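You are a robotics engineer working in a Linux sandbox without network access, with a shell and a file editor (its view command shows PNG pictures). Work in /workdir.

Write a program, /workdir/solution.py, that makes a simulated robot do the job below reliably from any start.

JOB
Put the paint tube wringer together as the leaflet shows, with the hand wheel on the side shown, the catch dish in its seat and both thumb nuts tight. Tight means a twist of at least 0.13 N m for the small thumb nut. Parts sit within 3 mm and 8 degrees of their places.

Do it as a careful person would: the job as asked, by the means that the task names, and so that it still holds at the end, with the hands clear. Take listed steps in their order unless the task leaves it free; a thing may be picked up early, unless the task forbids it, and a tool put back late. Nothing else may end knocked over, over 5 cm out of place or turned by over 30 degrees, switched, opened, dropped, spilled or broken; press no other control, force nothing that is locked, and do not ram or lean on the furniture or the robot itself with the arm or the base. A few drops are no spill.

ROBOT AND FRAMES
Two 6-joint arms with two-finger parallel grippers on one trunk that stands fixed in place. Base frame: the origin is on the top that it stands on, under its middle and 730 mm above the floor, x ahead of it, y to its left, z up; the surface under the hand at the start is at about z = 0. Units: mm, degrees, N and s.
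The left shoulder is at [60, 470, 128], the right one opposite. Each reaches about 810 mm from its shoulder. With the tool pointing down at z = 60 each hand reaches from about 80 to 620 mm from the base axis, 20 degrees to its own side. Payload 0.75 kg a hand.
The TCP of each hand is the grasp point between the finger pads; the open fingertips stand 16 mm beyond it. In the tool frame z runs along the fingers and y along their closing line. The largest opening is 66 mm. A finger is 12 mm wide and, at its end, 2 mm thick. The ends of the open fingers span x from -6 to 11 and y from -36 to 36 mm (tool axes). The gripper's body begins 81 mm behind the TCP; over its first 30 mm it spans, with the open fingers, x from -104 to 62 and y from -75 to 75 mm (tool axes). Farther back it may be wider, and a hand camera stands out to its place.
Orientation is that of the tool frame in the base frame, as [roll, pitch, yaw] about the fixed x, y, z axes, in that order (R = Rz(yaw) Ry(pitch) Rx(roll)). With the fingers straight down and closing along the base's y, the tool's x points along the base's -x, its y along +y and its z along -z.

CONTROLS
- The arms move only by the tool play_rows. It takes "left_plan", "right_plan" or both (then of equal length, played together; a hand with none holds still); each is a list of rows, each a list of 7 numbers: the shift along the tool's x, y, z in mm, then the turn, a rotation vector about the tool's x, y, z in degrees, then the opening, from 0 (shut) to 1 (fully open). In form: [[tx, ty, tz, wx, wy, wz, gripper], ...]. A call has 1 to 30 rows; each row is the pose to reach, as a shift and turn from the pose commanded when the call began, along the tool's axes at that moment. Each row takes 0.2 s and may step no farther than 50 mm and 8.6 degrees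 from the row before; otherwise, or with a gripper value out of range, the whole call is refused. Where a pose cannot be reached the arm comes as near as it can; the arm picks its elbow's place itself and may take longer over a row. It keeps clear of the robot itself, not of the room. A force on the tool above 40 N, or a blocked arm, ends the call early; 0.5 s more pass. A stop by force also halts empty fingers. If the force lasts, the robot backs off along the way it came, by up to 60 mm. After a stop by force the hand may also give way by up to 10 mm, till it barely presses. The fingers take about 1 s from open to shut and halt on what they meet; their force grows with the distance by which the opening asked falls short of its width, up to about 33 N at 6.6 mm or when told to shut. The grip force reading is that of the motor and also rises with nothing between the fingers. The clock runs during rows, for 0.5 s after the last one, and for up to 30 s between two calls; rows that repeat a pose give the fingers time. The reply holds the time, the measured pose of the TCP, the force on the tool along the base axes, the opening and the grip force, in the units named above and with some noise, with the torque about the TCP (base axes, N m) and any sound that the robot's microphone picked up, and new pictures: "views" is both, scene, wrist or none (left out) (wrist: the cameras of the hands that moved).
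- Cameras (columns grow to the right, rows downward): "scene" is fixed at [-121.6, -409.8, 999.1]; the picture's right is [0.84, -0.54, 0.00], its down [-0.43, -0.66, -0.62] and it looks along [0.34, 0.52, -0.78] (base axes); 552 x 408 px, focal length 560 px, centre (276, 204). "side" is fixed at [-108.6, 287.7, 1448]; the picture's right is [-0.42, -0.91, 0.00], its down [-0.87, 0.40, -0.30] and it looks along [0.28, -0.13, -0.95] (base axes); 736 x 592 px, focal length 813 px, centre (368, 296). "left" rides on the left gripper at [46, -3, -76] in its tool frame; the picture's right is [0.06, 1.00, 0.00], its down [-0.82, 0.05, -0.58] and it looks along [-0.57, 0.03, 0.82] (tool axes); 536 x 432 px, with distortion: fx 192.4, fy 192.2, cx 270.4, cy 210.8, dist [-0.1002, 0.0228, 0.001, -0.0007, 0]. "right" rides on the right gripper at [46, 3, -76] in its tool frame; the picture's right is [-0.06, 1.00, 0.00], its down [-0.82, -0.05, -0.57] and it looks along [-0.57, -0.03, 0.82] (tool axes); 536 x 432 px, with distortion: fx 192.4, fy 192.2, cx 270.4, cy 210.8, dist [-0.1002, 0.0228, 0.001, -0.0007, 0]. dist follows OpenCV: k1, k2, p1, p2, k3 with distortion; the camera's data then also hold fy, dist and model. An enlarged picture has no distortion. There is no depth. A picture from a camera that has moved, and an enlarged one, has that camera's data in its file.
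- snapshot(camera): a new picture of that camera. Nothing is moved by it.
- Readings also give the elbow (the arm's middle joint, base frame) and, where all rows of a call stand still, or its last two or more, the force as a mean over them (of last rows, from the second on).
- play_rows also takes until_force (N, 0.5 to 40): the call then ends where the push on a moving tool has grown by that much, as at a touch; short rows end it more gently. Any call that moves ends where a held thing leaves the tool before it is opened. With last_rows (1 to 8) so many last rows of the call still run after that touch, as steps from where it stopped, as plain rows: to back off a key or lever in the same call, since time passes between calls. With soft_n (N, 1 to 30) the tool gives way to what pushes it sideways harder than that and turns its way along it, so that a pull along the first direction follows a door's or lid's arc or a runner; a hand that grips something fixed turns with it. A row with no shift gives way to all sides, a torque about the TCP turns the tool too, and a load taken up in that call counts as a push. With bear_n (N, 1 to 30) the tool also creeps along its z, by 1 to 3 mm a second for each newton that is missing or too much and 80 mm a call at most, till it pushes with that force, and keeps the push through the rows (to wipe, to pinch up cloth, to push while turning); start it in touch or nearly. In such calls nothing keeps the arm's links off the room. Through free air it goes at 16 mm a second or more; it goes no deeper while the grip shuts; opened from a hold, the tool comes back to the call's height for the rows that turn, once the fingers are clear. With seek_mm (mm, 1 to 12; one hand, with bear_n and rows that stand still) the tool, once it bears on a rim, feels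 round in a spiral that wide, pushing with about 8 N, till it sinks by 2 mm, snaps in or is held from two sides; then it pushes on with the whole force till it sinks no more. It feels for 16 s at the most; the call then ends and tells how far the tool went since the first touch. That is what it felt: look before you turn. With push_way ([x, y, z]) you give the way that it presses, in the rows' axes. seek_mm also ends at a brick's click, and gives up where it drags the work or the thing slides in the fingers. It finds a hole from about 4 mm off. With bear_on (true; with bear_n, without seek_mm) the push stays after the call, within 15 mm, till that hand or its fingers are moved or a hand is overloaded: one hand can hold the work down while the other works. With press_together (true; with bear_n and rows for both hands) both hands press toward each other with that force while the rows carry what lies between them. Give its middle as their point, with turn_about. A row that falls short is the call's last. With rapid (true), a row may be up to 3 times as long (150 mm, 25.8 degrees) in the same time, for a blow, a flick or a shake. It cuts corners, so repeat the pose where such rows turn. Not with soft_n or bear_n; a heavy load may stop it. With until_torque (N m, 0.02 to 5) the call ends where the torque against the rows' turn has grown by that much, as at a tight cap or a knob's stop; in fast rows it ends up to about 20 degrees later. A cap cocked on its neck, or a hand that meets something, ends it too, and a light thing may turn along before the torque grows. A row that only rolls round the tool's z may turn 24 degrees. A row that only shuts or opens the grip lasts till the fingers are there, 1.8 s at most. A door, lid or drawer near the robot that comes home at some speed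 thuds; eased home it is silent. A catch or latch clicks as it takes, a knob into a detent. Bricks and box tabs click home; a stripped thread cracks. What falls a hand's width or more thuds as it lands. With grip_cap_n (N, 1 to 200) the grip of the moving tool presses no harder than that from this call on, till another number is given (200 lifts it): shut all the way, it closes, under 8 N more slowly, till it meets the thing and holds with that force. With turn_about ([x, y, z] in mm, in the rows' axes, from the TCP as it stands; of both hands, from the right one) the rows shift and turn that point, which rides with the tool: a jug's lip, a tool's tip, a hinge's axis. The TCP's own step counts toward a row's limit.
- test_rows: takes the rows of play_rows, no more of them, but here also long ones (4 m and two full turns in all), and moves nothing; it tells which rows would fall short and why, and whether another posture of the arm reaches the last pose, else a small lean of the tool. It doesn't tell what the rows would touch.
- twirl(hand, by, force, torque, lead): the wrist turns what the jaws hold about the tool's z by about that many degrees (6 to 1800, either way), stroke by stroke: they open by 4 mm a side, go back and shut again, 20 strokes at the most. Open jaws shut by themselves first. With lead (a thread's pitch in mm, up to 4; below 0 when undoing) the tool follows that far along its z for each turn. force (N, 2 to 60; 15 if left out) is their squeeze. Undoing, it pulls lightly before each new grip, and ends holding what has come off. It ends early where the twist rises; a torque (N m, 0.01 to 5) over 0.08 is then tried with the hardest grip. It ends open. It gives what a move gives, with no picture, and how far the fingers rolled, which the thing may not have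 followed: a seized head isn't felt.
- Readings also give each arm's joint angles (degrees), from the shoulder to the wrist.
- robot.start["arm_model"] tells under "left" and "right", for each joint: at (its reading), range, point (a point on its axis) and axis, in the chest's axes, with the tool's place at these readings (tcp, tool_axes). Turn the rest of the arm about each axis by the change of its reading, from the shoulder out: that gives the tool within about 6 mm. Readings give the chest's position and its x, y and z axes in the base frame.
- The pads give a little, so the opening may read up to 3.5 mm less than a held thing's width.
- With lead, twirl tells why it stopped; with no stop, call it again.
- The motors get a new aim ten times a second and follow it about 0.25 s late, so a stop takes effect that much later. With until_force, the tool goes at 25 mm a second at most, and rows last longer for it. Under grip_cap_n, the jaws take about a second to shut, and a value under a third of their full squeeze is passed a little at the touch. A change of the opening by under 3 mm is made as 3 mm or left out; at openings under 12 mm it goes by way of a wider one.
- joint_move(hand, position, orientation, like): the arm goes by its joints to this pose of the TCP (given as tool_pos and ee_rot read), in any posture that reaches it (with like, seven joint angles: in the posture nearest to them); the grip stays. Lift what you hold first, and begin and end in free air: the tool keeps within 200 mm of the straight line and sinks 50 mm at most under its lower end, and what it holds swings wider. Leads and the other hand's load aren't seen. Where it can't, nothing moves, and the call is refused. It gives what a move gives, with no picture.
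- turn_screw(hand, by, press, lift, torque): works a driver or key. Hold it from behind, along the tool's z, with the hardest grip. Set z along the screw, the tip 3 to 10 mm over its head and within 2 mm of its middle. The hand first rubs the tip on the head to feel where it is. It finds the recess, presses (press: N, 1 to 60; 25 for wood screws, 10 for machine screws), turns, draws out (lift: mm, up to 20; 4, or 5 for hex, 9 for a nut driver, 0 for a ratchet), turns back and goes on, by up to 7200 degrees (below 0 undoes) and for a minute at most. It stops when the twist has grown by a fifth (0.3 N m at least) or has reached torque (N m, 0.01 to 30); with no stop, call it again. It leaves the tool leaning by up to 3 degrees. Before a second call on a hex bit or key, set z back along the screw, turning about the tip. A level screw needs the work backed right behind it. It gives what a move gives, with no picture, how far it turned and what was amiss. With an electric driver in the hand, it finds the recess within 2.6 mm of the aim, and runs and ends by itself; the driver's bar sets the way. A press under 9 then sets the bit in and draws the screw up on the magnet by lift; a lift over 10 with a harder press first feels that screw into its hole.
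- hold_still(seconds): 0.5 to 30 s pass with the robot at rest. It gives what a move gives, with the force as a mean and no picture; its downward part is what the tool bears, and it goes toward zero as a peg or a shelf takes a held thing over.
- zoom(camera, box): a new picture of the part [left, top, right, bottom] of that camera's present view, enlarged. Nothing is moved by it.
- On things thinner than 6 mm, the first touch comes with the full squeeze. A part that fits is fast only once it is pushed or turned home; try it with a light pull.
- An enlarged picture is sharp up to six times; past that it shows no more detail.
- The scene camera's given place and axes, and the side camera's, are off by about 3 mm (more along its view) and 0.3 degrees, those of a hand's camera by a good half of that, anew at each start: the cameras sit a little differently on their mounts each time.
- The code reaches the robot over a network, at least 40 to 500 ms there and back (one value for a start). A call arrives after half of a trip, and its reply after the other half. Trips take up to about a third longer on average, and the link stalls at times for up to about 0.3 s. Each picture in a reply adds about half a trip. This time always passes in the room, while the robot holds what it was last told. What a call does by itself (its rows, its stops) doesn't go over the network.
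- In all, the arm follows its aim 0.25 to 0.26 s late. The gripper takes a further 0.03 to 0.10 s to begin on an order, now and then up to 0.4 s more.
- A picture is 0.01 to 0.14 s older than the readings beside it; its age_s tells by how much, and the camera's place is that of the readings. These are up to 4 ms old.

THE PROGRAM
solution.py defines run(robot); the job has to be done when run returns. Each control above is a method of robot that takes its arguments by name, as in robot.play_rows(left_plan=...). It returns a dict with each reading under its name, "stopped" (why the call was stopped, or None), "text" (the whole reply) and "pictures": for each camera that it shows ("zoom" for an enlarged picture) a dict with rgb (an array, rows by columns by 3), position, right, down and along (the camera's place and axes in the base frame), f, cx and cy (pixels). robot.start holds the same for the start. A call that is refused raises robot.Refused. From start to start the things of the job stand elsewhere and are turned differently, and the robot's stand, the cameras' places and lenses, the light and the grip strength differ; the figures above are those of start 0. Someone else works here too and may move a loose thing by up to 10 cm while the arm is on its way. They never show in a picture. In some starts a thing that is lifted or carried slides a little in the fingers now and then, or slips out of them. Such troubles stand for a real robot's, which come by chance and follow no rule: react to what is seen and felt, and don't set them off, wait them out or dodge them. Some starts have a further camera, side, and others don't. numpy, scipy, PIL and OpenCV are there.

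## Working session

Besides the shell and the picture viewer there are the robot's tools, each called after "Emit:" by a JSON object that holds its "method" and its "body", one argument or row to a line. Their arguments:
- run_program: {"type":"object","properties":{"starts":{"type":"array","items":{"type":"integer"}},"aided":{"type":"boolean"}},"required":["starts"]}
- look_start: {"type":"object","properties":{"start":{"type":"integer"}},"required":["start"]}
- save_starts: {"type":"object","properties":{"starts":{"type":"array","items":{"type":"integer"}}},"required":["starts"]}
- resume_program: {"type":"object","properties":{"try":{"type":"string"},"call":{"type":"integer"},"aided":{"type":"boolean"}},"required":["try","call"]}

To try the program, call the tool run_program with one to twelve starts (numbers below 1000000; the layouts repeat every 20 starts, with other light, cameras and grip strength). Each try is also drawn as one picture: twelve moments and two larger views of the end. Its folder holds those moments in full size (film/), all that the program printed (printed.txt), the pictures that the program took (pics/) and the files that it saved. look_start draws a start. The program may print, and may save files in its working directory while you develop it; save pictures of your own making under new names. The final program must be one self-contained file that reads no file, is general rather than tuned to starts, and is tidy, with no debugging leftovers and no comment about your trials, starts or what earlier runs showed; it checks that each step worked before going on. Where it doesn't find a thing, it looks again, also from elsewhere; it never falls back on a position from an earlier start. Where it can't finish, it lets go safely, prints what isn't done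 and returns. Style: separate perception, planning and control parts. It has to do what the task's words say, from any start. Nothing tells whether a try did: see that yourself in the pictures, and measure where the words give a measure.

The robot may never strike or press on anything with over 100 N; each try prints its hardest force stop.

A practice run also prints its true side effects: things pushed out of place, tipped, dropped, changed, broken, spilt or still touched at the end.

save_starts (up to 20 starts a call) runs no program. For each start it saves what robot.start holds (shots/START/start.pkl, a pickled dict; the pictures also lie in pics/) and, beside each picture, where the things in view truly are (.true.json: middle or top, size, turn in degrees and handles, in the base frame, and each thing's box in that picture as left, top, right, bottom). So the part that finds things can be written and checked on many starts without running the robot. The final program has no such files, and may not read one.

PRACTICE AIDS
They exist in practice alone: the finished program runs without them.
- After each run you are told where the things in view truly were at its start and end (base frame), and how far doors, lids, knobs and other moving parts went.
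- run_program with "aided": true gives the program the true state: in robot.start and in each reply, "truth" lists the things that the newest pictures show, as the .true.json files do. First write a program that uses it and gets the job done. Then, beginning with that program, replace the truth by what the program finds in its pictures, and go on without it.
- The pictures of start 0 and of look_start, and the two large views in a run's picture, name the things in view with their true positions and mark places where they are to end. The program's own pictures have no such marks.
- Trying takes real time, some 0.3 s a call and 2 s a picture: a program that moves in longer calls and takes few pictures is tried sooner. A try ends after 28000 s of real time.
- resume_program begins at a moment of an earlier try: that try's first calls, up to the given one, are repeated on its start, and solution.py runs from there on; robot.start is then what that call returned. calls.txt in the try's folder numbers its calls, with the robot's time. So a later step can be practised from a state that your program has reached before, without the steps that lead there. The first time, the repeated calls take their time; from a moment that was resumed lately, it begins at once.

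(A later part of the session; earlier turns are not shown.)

Emit:
{"method": "run_program", "body": {
  "starts": [40,41,46,49],
  "aided": true
}}

```text
start 40: the program ran to its end; ended at 786 s after 307 calls; force stops 0; side effects: none; picture: runs/019_start40/film.png
truly, at the start (base frame, mm): hand wheel roller middle [236.0, 350.0, 22.0], turned -164.0 degrees; plain roller middle [385.0, 310.0, 30.0], turned -90.0 degrees; bearing block middle [377.0, 485.0, 22.0], turned -106.0 degrees; bearing block middle [225.0, 265.0, 22.0], turned 30.0 degrees; bridge bar middle [385.0, -90.0, 26.0], turned -90.0 degrees; catch dish middle [309.0, -123.0, 21.0], turned -127.0 degrees; small thumb nut middle [262.0, 18.0, 19.0], turned -175.0 degrees; small thumb nut middle [210.0, 81.0, 19.0], turned -129.0 degrees; wringer frame middle [334.0, 105.0, 56.0], turned -90.0 degrees; tube wringer board middle [340.0, 105.0, 15.0], turned -90.0 degrees
truly, at the end (base frame, mm): hand wheel roller middle [361.0, 96.0, 36.0], turned -90.0 degrees; plain roller middle [360.0, 104.0, 56.0], turned -90.0 degrees; bearing block middle [360.0, 150.0, 69.0], turned -90.0 degrees; bearing block middle [360.0, 59.0, 69.0], turned 90.0 degrees; bridge bar middle [385.0, -90.0, 26.0], turned -90.0 degrees; catch dish middle [309.0, -123.0, 21.0], turned -127.0 degrees; small thumb nut middle [262.0, 18.0, 19.0], turned -175.0 degrees; small thumb nut middle [210.0, 81.0, 19.0], turned -129.0 degrees; wringer frame middle [334.0, 105.0, 56.0], turned -90.0 degrees; tube wringer board middle [340.0, 105.0, 15.0], turned -90.0 degrees
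bridge bar: no grasp reaches the bridge bar
bridge bar: no grasp reaches the bridge bar
bridge bar: no grasp reaches the bridge bar
bridge bar: no grasp reaches the bridge bar
bridge bar: no grasp reaches the bridge bar
bridge bar: no grasp reaches the bridge bar
solution.py:1669: UserWarning: Gimbal lock detected. Setting third angle to zero since it is not possible to uniquely determine all angles.
  found = [recognise(kinds, view, point, levels, 15)]
bridge bar: no grasp reaches the bridge bar
bridge bar: no grasp reaches the bridge bar
bridge bar: no grasp reaches the bridge bar
Giving up: the bridge bar could not be fitted
Not done: bridge bar, thumb nut, thumb nut, catch dish

start 41: the program ran to its end; ended at 1097 s after 687 calls; force stops 0; side effects: none; picture: runs/019_start41/film.png
truly, at the start (base frame, mm): hand wheel roller middle [205.0, 138.0, 25.0], turned 91.0 degrees; plain roller middle [384.0, 160.0, 30.0], turned -90.0 degrees; bearing block middle [455.0, 177.0, 22.0], turned 121.0 degrees; bearing block middle [286.0, 261.0, 22.0], turned -119.0 degrees; bridge bar middle [385.0, -240.0, 26.0], turned -90.0 degrees; catch dish middle [231.0, -336.0, 21.0], turned -171.0 degrees; small thumb nut middle [265.0, -209.0, 19.0], turned -23.0 degrees; small thumb nut middle [238.0, -407.0, 19.0], turned -161.0 degrees; wringer frame middle [334.0, -45.0, 56.0], turned -90.0 degrees; tube wringer board middle [340.0, -45.0, 15.0], turned -90.0 degrees; tube wringer leaflet middle [603.0, -21.0, 133.0], turned -91.0 degrees
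truly, at the end (base frame, mm): hand wheel roller middle [357.0, -44.0, 36.0], turned -84.0 degrees; plain roller middle [356.0, -36.0, 56.0], turned -83.0 degrees; bearing block middle [361.0, -80.0, 69.0], turned -83.0 degrees; bearing block middle [351.0, 9.0, 69.0], turned 97.0 degrees; bridge bar middle [356.0, -35.0, 84.0], turned -83.0 degrees; catch dish middle [300.0, -41.0, 28.0], turned 157.0 degrees; small thumb nut middle [367.0, 11.0, 95.0], turned 100.0 degrees; small thumb nut middle [345.0, -82.0, 95.0], turned -159.0 degrees
The wringer is together and both nuts are tight.

start 46: the program ran to its end; ended at 1595 s after 708 calls; force stops 0; side effects: none; picture: runs/019_start46/film.png
truly, at the start (base frame, mm): hand wheel roller middle [293.0, 172.0, 25.0], turned -38.0 degrees; plain roller middle [385.0, 260.0, 30.0], turned -90.0 degrees; bearing block middle [393.0, 355.0, 22.0], turned -103.0 degrees; bearing block middle [407.0, 457.0, 22.0], turned -13.0 degrees; bridge bar middle [385.0, -140.0, 26.0], turned -90.0 degrees; catch dish middle [452.0, -311.0, 21.0], turned 175.0 degrees; small thumb nut middle [211.0, -302.0, 19.0], turned -39.0 degrees; small thumb nut middle [449.0, -169.0, 19.0], turned -179.0 degrees; wringer frame middle [334.0, 55.0, 56.0], turned -90.0 degrees; tube wringer board middle [340.0, 55.0, 15.0], turned -90.0 degrees; tube wringer leaflet middle [613.0, 86.0, 133.0], turned -89.0 degrees
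truly, at the end (base frame, mm): hand wheel roller middle [360.0, 46.0, 36.0], turned -90.0 degrees; plain roller middle [360.0, 54.0, 56.0], turned -90.0 degrees; bearing block middle [360.0, 10.0, 69.0], turned -90.0 degrees; bearing block middle [360.0, 100.0, 69.0], turned -90.0 degrees; bridge bar middle [360.0, 55.0, 84.0], turned -91.0 degrees; catch dish middle [452.0, -311.0, 21.0], turned 175.0 degrees; small thumb nut middle [344.0, 10.0, 95.0], turned -66.0 degrees; small thumb nut middle [376.0, 100.0, 101.0], turned 72.0 degrees; wringer frame middle [334.0, 55.0, 56.0], turned -90.0 degrees
thumb nut: the frame is not where it was
thumb nut: it does not lie still
thumb nut: it does not lie still
thumb nut: no grasp reaches the thumb nut
thumb nut: no grasp reaches the thumb nut
thumb nut: no grasp reaches the thumb nut
thumb nut: no grasp reaches the thumb nut
thumb nut: no grasp reaches the thumb nut
thumb nut: no grasp reaches the thumb nut
Giving up: the thumb nut could not be fitted
Not done: thumb nut, catch dish

start 49: the program ran to its end; ended at 1259 s after 658 calls; force stops 0; side effects: none; picture: runs/019_start49/film.png
truly, at the start (base frame, mm): hand wheel roller middle [208.0, 139.0, 23.0], turned 39.0 degrees; plain roller middle [384.0, 210.0, 30.0], turned -90.0 degrees; bearing block middle [470.0, 290.0, 22.0], turned -136.0 degrees; bearing block middle [328.0, 255.0, 22.0], turned -16.0 degrees; bridge bar middle [385.0, -190.0, 26.0], turned -90.0 degrees; catch dish middle [271.0, -146.0, 21.0], turned 38.0 degrees; small thumb nut middle [330.0, -319.0, 19.0], turned -105.0 degrees; small thumb nut middle [272.0, -277.0, 19.0], turned 165.0 degrees; wringer frame middle [334.0, 5.0, 56.0], turned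 -90.0 degrees; tube wringer board middle [340.0, 5.0, 15.0], turned -90.0 degrees; tube wringer leaflet middle [618.0, 16.0, 133.0], turned -90.0 degrees
truly, at the end (base frame, mm): hand wheel roller middle [360.0, -2.0, 36.0], turned -88.0 degrees; plain roller middle [361.0, 8.0, 56.0], turned -88.0 degrees; bearing block middle [359.0, 52.0, 69.0], turned -88.0 degrees; bearing block middle [362.0, -37.0, 69.0], turned 92.0 degrees; bridge bar middle [359.0, 8.0, 84.0], turned -88.0 degrees; catch dish middle [303.0, 5.0, 28.0], turned -23.0 degrees; small thumb nut middle [346.0, -37.0, 95.0], turned -112.0 degrees; small thumb nut middle [374.0, 54.0, 95.0], turned 31.0 degrees
bearing block: the left arm stopped: stopped in row 10 (left hand): the held thing left the tool; the commanded pose is now the measured one
The wringer is together and both nuts are tight.
```

```bash
cd /workdir && wc -l src/*.py exp/dbg.py
```

```text
    15 src/00_head.py
   100 src/10_geom.py
   138 src/20_shape.py
   248 src/25_models.py
   208 src/30_view.py
    46 src/40_eyes.py
   183 src/45_find.py
   123 src/50_kin.py
   157 src/55_arm.py
   297 src/60_plan.py
   231 src/70_scout.py
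   284 src/80_job.py
    79 exp/dbg.py
  2109 total
```

```bash
cd /workdir && cat src/00_head.py src/10_geom.py src/20_shape.py src/25_models.py
```

```text
"""Assembles the paint tube wringer with two light arms, guided by their cameras.

The file has five parts: geometry, models of the things, perception, control and planning.
Lengths are in mm. Poses are 4 x 4 matrices in the base frame unless their name says otherwise.
"""
import functools
import itertools

import cv2
import numpy as np
from scipy import ndimage
from scipy.optimize import least_squares
from scipy.spatial import ConvexHull
from scipy.spatial.transform import Rotation


# ======================================================================================
# Geometry
# ======================================================================================

X, Y, Z = np.eye(3)


def unit(v):
    v = np.asarray(v, float)
    return v / np.maximum(np.linalg.norm(v, axis=-1, keepdims=True), 1e-12)


def length(v):
    return float(np.linalg.norm(v))


def wrap(degrees, period=360.0):
    return (degrees + period / 2) % period - period / 2


def heading(v):
    return float(np.degrees(np.arctan2(v[1], v[0])))


def flat(v):
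    return np.array([v[0], v[1], 0.0])


def grid(*ranges):
    return np.stack(np.meshgrid(*ranges, indexing="ij"), axis=-1).reshape(-1, len(ranges))


def angle_between(a, b):
    return float(np.degrees(np.arccos(np.clip(unit(a) @ unit(b), -1, 1))))


def exp_rot(w):
    return cv2.Rodrigues(np.array(w, float))[0]


def log_rot(rot):
    return Rotation.from_matrix(rot).as_rotvec()


def turn(axis, degrees):
    return exp_rot(unit(axis) * np.radians(degrees))


def swing(a, b):
    """The smallest rotation that takes direction a to direction b."""
    axis = np.cross(a, b)
    return turn(axis if length(axis) > 1e-9 else np.cross(a, (0.3, 0.5, 0.7)), angle_between(a, b))


def pose(rot=None, at=(0, 0, 0)):
    out = np.eye(4)
    if rot is not None:
        out[:3, :3] = rot
    out[:3, 3] = at
    return out


def inverse(p):
    return pose(p[:3, :3].T, -p[:3, :3].T @ p[:3, 3])


def carry(p, points):
    return np.asarray(points, float) @ p[:3, :3].T + p[:3, 3]


def shifted(p, by):
    return pose(p[:3, :3], p[:3, 3] + by)


def turned(p, rot, about=None):
    """Pose p after a rotation about a point, by default its own origin."""
    about = p[:3, 3] if about is None else about
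    return pose(rot @ p[:3, :3], about + rot @ (p[:3, 3] - about))


def nudged(p, twist):
    return pose(exp_rot(twist[3:]) @ p[:3, :3], p[:3, 3] + twist[:3])


def twist_between(a, b):
    """Shift and rotation vector (radians) that take pose a to pose b."""
    return np.r_[b[:3, 3] - a[:3, 3], log_rot(b[:3, :3] @ a[:3, :3].T)]


def gap(a, b):
    """Distance and angle (degrees) between two poses."""
    twist = twist_between(a, b)
    return length(twist[:3]), float(np.degrees(length(twist[3:])))


def spread(mm, degrees):
    """Standard deviations of a twist."""
    return np.r_[np.ones(3) * mm, np.ones(3) * np.radians(degrees)]


# ======================================================================================
# Models of the things
# ======================================================================================

class Shape:
    """A rigid body made of convex solids, with sample points on the edges that a camera sees."""

    def __init__(self, spacing=2.0):
        self.spacing = spacing
        self.corners = []                 # per solid: its corner points
        self.planes = []                  # per solid: outward planes, n . x + d <= 0 inside
        self.paints = []                  # per solid: the name of its colour
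        self.rods = []                    # round solids, whose outline depends on the view
        self.samples = np.zeros((0, 9))   # point, tangent and outward direction

    def solid(self, corners, paint=None):
        corners = np.asarray(corners, float)
        self.corners.append(corners)
        self.planes.append(np.unique(ConvexHull(corners).equations.round(6), axis=0))
        self.paints.append(paint)

    def _fractions(self, size):
        count = max(1, int(round(size / self.spacing + 0.13)))
        return ((np.arange(count) + 0.5) / count)[:, None]

    def _add(self, points, tangents, outward):
        rows = np.hstack(np.broadcast_arrays(points, unit(tangents), unit(outward)))
        self.samples = np.vstack([self.samples, rows])

    def line(self, a, b, outward):
        a, b = np.asarray(a, float), np.asarray(b, float)
        self._add(a + self._fractions(length(b - a)) * (b - a), b - a, outward)

    def prism(self, outline, sweep, paint, edges=True):
        """A convex outline swept along a vector."""
        outline, sweep = np.asarray(outline, float), np.asarray(sweep, float)
        self.solid(np.vstack([outline, outline + sweep]), paint)
        following = np.roll(outline, -1, axis=0)
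        sides = unit(np.cross(following - outline, sweep))
        sides *= np.sign(np.sum(sides * (outline - outline.mean(0)), axis=1))[:, None]
        for i in range(len(outline) if edges else 0):
            self.line(outline[i], following[i], sides[i] - unit(sweep))
            self.line(outline[i] + sweep, following[i] + sweep, sides[i] + unit(sweep))
            self.line(outline[i], outline[i] + sweep, sides[i] + sides[i - 1])

    def box(self, xs, ys, zs, paint=None, edges=True):
        outline = [(xs[i], ys[j], zs[0]) for i, j in ((0, 0), (1, 0), (1, 1), (0, 1))]
        self.prism(outline, (zs[1] - zs[0]) * Z, paint, edges)

    @staticmethod
    def _spokes(axis, fractions):
        first = unit(np.cross(axis, Y if abs(axis[1]) < 0.9 else X))
        return np.cos(2 * np.pi * fractions) * first + np.sin(2 * np.pi * fractions) * np.cross(axis, first)

    def circle(self, centre, facing, radius, hollow=False):
        spokes = self._spokes(facing, self._fractions(max(2 * np.pi * radius, 16 * self.spacing)))
        self._add(centre + radius * spokes, np.cross(facing, spokes), facing + (-spokes if hollow else spokes))

    def rod(self, a, b, radius, paint, bevels=(0.0, 0.0)):
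        """A cylinder from a to b. A bevel of None leaves the edge of that end out."""
        a, b = np.asarray(a, float), np.asarray(b, float)
        axis = unit(b - a)
        spokes = self._spokes(axis, np.arange(16)[:, None] / 16)
        rings, ends = [], []
        for end, facing, bevel in ((a, -axis, bevels[0]), (b, axis, bevels[1])):
            ends.append(end - (bevel or 0) * facing)
            rings.append(ends[-1] + radius * spokes)
            if bevel:
                rings.append(end + (radius - bevel) * spokes)
            if bevel is not None:
                self.circle(end, facing, radius - bevel)
        self.solid(np.vstack(rings), paint)
        self.rods.append((ends[0] + self._fractions(length(b - a)) * (ends[1] - ends[0]), axis, radius))

    def weld(self):
        """Drops the edge samples that lie where two solids join."""
        points, tangents, outward = np.hsplit(self.samples, 3)
        across = np.cross(tangents, outward)
        buried = [self.contains(points + 0.05 * outward + side * 0.2 * across) for side in (-1, 1)]
        seam = (buried[0] | buried[1]) & ~self.contains(points + 0.1 * outward)
        self.samples = self.samples[~seam & ~(buried[0] & buried[1])]

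    def finish(self):
        self.hull = np.vstack(self.corners)
        self.hull = self.hull[ConvexHull(self.hull).vertices]
        self.middle = (self.hull.min(0) + self.hull.max(0)) / 2
        self.radius = float(np.linalg.norm(self.hull - self.middle, axis=1).max())
        self.balls = [(c.mean(0), np.linalg.norm(c - c.mean(0), axis=1).max()) for c in self.corners]
        return self

    def filling(self):
        """Points all through the body, a few mm apart."""
        sides = zip(self.hull.min(0), self.hull.max(0))
        points = grid(*[np.linspace(low, high, 2 * int((high - low) / 14) + 3) for low, high in sides])
        return np.vstack([points[self.clearance(points) < 1], self.hull])

    def clearance(self, points):
        """For each point, about its distance from the body; negative inside."""
        return np.min([(points @ p[:, :3].T + p[:, 3]).max(1) for p in self.planes], axis=0)

    def contains(self, points):
        return self.clearance(points) < 0

    def hides(self, points, eye):
        """Which points lie behind the body as seen from the eye, all in the body's frame."""
        hidden = np.zeros(len(points), bool)
        rays = points - eye
        ways = unit(rays)
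        for planes, (centre, radius) in zip(self.planes, self.balls):
            near = (centre - eye) @ (centre - eye) - (ways @ (centre - eye)) ** 2 < radius ** 2
            near = np.flatnonzero(near & ~hidden)
            if len(near):
                height = planes[:, :3] @ eye + planes[:, 3]
                slope = rays[near] @ planes[:, :3].T
                slope[np.abs(slope) < 1e-9] = 1e-9
                meet = -height / slope
                enter = np.where(slope < 0, meet, 0).max(1)
                leave = np.where(slope > 0, meet, 1).min(1)
                hidden[near] = np.maximum(enter, 0) < np.minimum(leave, 1)
        return hidden

    def edges(self, eye):
        """All edge samples for an eye in the body's frame, hidden ones included."""
        rows = [self.samples]
        for middles, axis, radius in self.rods:
            offset = eye - middles[0] - ((eye - middles[0]) @ axis) * axis
            lean = min(radius / max(length(offset), 1e-6), 1.0)
            for side in (-1, 1):
                normal = lean * unit(offset) + side * np.sqrt(1 - lean ** 2) * np.cross(axis, unit(offset))
                rows.append(np.hstack(np.broadcast_arrays(middles + radius * normal, axis, normal)))
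        return np.vstack(rows)

    def seen_edges(self, eye):
        rows = self.edges(eye)
        return rows[~self.hides(rows[:, :3] + 0.12 * rows[:, 6:], eye)]


# The frame's origin lies on the board between the posts. The rollers run along its y and the
# dish lies towards its -x. The origins of the rollers are their middles, those of the other
# parts the middles of their undersides.
BOARD_TOP = 12.0
POST_TOP, STUD_TOP, BRIDGE_TOP = 68.0, 88.1, 76.0
STUDS = ((16, 45), (-16, -45))
SEAT = np.array([-57.1, 0, 11.8])
FINGERTIP = 16.0
SHEET_UP = turn(Y, 30) @ Z


def frame_shape():
    shape = Shape(3.0)
    shape.box((-87.7, 35.9), (-52.7, 52.7), (2, SEAT[2]), "green")
    post = ((4.6, SEAT[2]), (23.9, SEAT[2]), (23.9, 65.8), (22.1, POST_TOP), (6.5, POST_TOP), (4.6, 64.9))
    for x, y in STUDS:
        shape.box((-4.6, 4.6), (y - 5.9, y + 5.9), (SEAT[2], 19.9), "green")
        for side in (-1, 1):
            shape.prism([(side * across, y - 5.9, z) for across, z in post], 11.8 * Y, "green")
        shape.rod((x, y, POST_TOP), (x, y, STUD_TOP), 2.95, "steel", (0, 1.0))
    shape.weld()
    shape.circle(SEAT, Z, 25.15, hollow=True)
    return shape.finish()


def roller_shape(with_wheel):
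    shape = Shape(2.0)
    shape.rod(-38 * Y, 38 * Y, 9.9, "steel", (1.7, 1.7))
    shape.rod(38 * Y, 53 * Y, 4, "steel", (None, 0.3))
    if with_wheel:
        shape.rod(-38 * Y, -56.2 * Y, 4, "steel", (None, None))
        shape.rod(-56.2 * Y, -71 * Y, 15.5, "red", (2.0, 2.0))
    else:
        shape.rod(-38 * Y, -53 * Y, 4, "steel", (None, 0.3))
    return shape.finish()


def block_shape():
    shape = Shape(1.2)
    web = ((2.2, 0), (4.1, 1.8), (4.1, 19.4), (-4.1, 19.4), (-4.1, 1.8), (-2.2, 0))
    flange = ((8.0, 7.2), (10.7, 7.2), (10.7, 19.4), (6.65, 19.4), (6.65, 9.2))
    shape.prism([(x, -6.65, z) for x, z in web], 13.3 * Y, "brass")
    for side in (-1, 1):
        shape.prism([(-10, side * y, z) for y, z in flange], 20 * X, "brass")
    shape.weld()
    return shape.finish()


def bridge_shape():
    shape = Shape(2.0)
    shape.box((-24, 24), (-55, 55), (0, 8), "steel")
    for x, y in STUDS:
        shape.circle(np.array([x, y, 8.0]), Z, 3.75, hollow=True)
        shape.circle(np.array([x, y, 0.0]), -Z, 3.75, hollow=True)
    return shape.finish()


def nut_shape():
    shape = Shape(1.2)
    shape.rod(4 * Z, 14 * Z, 12.8, "brass", (0, 0.3))
    shape.rod(0 * Z, 4 * Z, 5.7, "brass", (0, None))
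    shape.circle(14 * Z, Z, 3.35, hollow=True)
    shape.circle(0 * Z, -Z, 3.35, hollow=True)
    return shape.finish()


def dish_shape():
    shape = Shape(2.0)
    shape.rod(0 * Z, 18 * Z, 24, "white", (1.8, 0.2))
    shape.circle(18 * Z, Z, 20.7, hollow=True)
    return shape.finish()


def board_shape():
    shape = Shape(3.0)
    shape.box((-160, 120), (-430, 430), (-BOARD_TOP, 0))
    return shape.finish()


def rests_shape():
    """The wooden rests that are fixed on the board."""
    shape = Shape()
    for x, y in itertools.product((25, -65), (160, 250)):
        shape.box((x - 8, x + 8), (y - 4, y + 4), (0, 20), edges=False)
    for x in (22, 8, -53, -67):
        shape.box((x - 3, x + 3), (328, 342), (0, 7), edges=False)
    for y in (-165, -225):
        shape.box((5, 45), (y - 6, y + 6), (0, 10), edges=False)
    return shape.finish()


def leaflet_shape():
    """The leaning sheet with its prop and its printed grid; the origin is the middle of its foot."""
    shape = Shape(8.0)
    shape.prism([-210 * Y, 305 * SHEET_UP - 210 * Y, 193 * X - 210 * Y], 420 * Y, None, edges=False)
    facing = np.cross(SHEET_UP, Y)
    for up in (10, 100, 190, 280):
        shape.line(up * SHEET_UP - 200 * Y, up * SHEET_UP + 200 * Y, facing)
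    for y, low in ((200, 10), (100, 100), (0, 10), (-100, 100), (-200, 190)):
        shape.line(low * SHEET_UP + y * Y, 280 * SHEET_UP + y * Y, facing)
    return shape.finish()


def stand_shape():
    """The robot's own pole and the feet of its arms."""
    shape = Shape()
    shape.rod(0 * Z, 900 * Z, 55, None)
    for side in (-1, 1):
        foot = np.array([60, side * 470, 0])
        shape.rod(foot, foot + 22 * Z, 110, None)
        shape.rod(foot, foot + 170 * Z, 72, None)
    return shape.finish()


# A finger's cross sections: tool z, least and greatest x, inner face and outer face from the jaw.
FINGER = ((16, -2.5, 9.5, 0, 3), (0, -8, 13, 1.2, 11), (-25, -18, 21, 4, 21), (-48, -26, 33, 6, 26), (-81, -26, 33, 6, 28))


def finger_screens(opening):
    """The two fingers, a little larger than they are, as things that hide others."""
    shape = Shape()
    for side, pair in itertools.product((-1, 1), zip(FINGER, FINGER[1:])):
        shape.solid([(x, side * (opening / 2 + y), z) for z, x0, x1, y0, y1 in pair
                     for x in (x0, x1) for y in (y0 - 0.7, y1 + 2)])
    return shape.finish()


def finger_outlines(opening):
    """The edges of the fingertips that the hand's own camera sees."""
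    shape = Shape(0.8)
    for side in (-1, 1):
        near, far = (np.array([x, side * (opening / 2 - 0.15), 15.0]) for x in (8.4, -1.0))
        outer = near + side * 3.96 * Y
        shape.line(0.9 * near + 0.1 * far, 0.1 * near + 0.9 * far, Z)
        for corner, way in ((far, (-0.384, side * 0.11, -1)), (outer, (0.19, side * 0.467, -1))):
            shape.line(corner + 2 * np.array(way), corner + 20 * np.array(way), Z)
    shape.box((-1, 1), (-1, 1), (39, 41), edges=False)
    return shape.finish()


@functools.lru_cache(maxsize=64)
def hand_points(opening):
    """Points on the fingertips, on the rest of the fingers and on the gripper's body."""
    fingers = []
    for z in (16, 12, 8, 3, -3, -10, -18, -28, -38, -48, -62):
        x0, x1, y0, y1 = (np.interp(-z, -np.array(FINGER)[:, 0], column) for column in np.array(FINGER).T[1:])
        ys = opening / 2 + np.linspace(y0, y1, 2 if z > 5 else 3)
        fingers.append(grid(np.linspace(min(x0, -6), max(x1, 11), 5), np.r_[ys, -ys], [z]))
    fingers = np.vstack(fingers)
    body = np.vstack([grid(np.linspace(-35, 35, 5), np.linspace(-75, 75, 9), [-81, -125]),
                      grid(np.linspace(-110, -50, 4), [-28, 0, 28], [-81, -135]),
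                      grid([45, 64], [-24, 0, 24], [-72, -125]),
                      grid([-35, 0, 35], [-35, 0, 35], [-170, -225])])
    return fingers[fingers[:, 2] > -5], fingers[fingers[:, 2] <= -5], body


class Grasp:
    """Where the tool stands in a part's frame when it holds it."""

    def __init__(self, tool, width, cost):
        self.tool, self.width, self.cost = tool, width, cost


def grasps_round(closing, width, spots, depths, pad_x=2.5, most=180):
    """Grasps that close along one axis of a part, from all sides of that axis.

    A spot is a point between the pads with its cost, a depth how far the fingertips pass it.
    """
    grasps = []
    for pitch, sign, (spot, cost) in itertools.product(np.arange(-172.5, 181, 7.5), (-1, 1), spots):
        approach = turn(closing, pitch) @ -Z
        rot = np.column_stack([np.cross(sign * closing, approach), sign * closing, approach])
        for rank, depth in enumerate(depths if abs(pitch) <= most else ()):
            tool = pose(rot, spot - rot @ (pad_x, 0, FINGERTIP - depth))
            grasps.append(Grasp(tool, width, cost + 6 * rank))
    return grasps


class Kind:
    """A kind of part: its shape, the turns that leave it the same, how it can lie and be held."""

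    def __init__(self, name, shape, grasps, ups, axis=None, flip=None):
        self.name, self.shape, self.grasps, self.axis = name, shape, grasps, axis
        self.tools = np.array([grasp.tool for grasp in grasps])
        self.rests = [turn(X, 180) if up[2] < -0.5 else swing(up, Z) for up in ups]
        self.flips = [pose()] + ([] if flip is None else [pose(turn(flip, 180))])
        spins = [pose()] if axis is None else [pose(turn(axis, a)) for a in np.arange(0, 360, 10)]
        self.twins = np.array([spin @ other for spin in spins for other in self.flips])

    def levelled(self, where):
        """The same pose with a lying roller's z turned upward."""
        if self.axis is not Y:
            return where
        along = where[:3, 1]
        across = unit(np.cross(along, Z))
        return pose(np.column_stack([across, along, np.cross(across, along)]), where[:3, 3])

    def nearest_twin(self, where, other):
        """Of the poses that look like where, the one nearest to the other pose."""
        twins = [where @ flip for flip in self.flips]
        if self.axis is not None:
            axis = other[:3, :3] @ self.axis
            twins = [pose(swing(axis, twin[:3, :3] @ self.axis) @ other[:3, :3], twin[:3, 3]) for twin in twins]
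        return min(twins, key=lambda twin: gap(twin, other)[1])

    def miss(self, where, other):
        """Distance of the middles and angle between two poses of this part."""
        twin = self.nearest_twin(where, other)
        return length(self.middle(twin) - self.middle(other)), gap(twin, other)[1]

    def middle(self, where):
        return carry(where, self.shape.middle)

    def centred(self, rot, middle):
        return pose(rot, middle - rot @ self.shape.middle)

    def height(self, rot):
        """How high the middle stands over level ground."""
        return -((self.shape.hull - self.shape.middle) @ rot[2]).min()

    def attitudes(self, step_mm, rests=None):
        """The ways to lie on level ground, turned in steps that move the rim by about step_mm."""
        found = []
        for rest in self.rests if rests is None else rests:
            round_, even = (self.miss(pose(turn(Z, a) @ rest), pose(rest))[1] < 1 for a in (90, 180))
            period = 180 if even else 360
            count = 1 if round_ else int(np.ceil(np.radians(period) * self.shape.radius / step_mm))
            found += [turn(Z, period * i / count) @ rest for i in range(count)]
        return found


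def roller_grasps(balance):
    spots = [((balance + y) * Y, abs(y)) for y in (0, 10, -10, 20, -20)]
    return grasps_round(X, 20.0, spots, (7.0, 5.0), most=38)


FRAME, BOARD, RESTS, LEAFLET, STAND = frame_shape(), board_shape(), rests_shape(), leaflet_shape(), stand_shape()
WHEEL_ROLLER = Kind("hand wheel roller", roller_shape(True), roller_grasps(-3), [turn(X, 3.5) @ Z], axis=Y)
PLAIN_ROLLER = Kind("plain roller", roller_shape(False), roller_grasps(0), [Z], axis=Y, flip=Z)
BLOCK = Kind("bearing block", block_shape(),
             grasps_round(Y, 21.4, [(14.5 * Z, 0)], (4.5,))
             + grasps_round(X, 20.0, [(13.3 * Z + y * Y, 25) for y in (-8.7, 8.7)], (4.0,)),
             [Z, X, Y, -Z], flip=Z)
BRIDGE = Kind("bridge bar", bridge_shape(), grasps_round(X, 48.0, [(4 * Z, 0)], (6.0, 2.0), most=46), [Z], flip=Z)
NUT = Kind("thumb nut", nut_shape(), grasps_round(X, 25.8, [(9 * Z, 0)], (6.0, 3.5), pad_x=0.5), [Z, -Z, X], axis=Z)
DISH = Kind("catch dish", dish_shape(), grasps_round(X, 48.0, [(12 * Z, 0)], (4.5, 2.5)), [Z, -Z], axis=Z)
KINDS = (WHEEL_ROLLER, PLAIN_ROLLER, BLOCK, BRIDGE, NUT, DISH)
```

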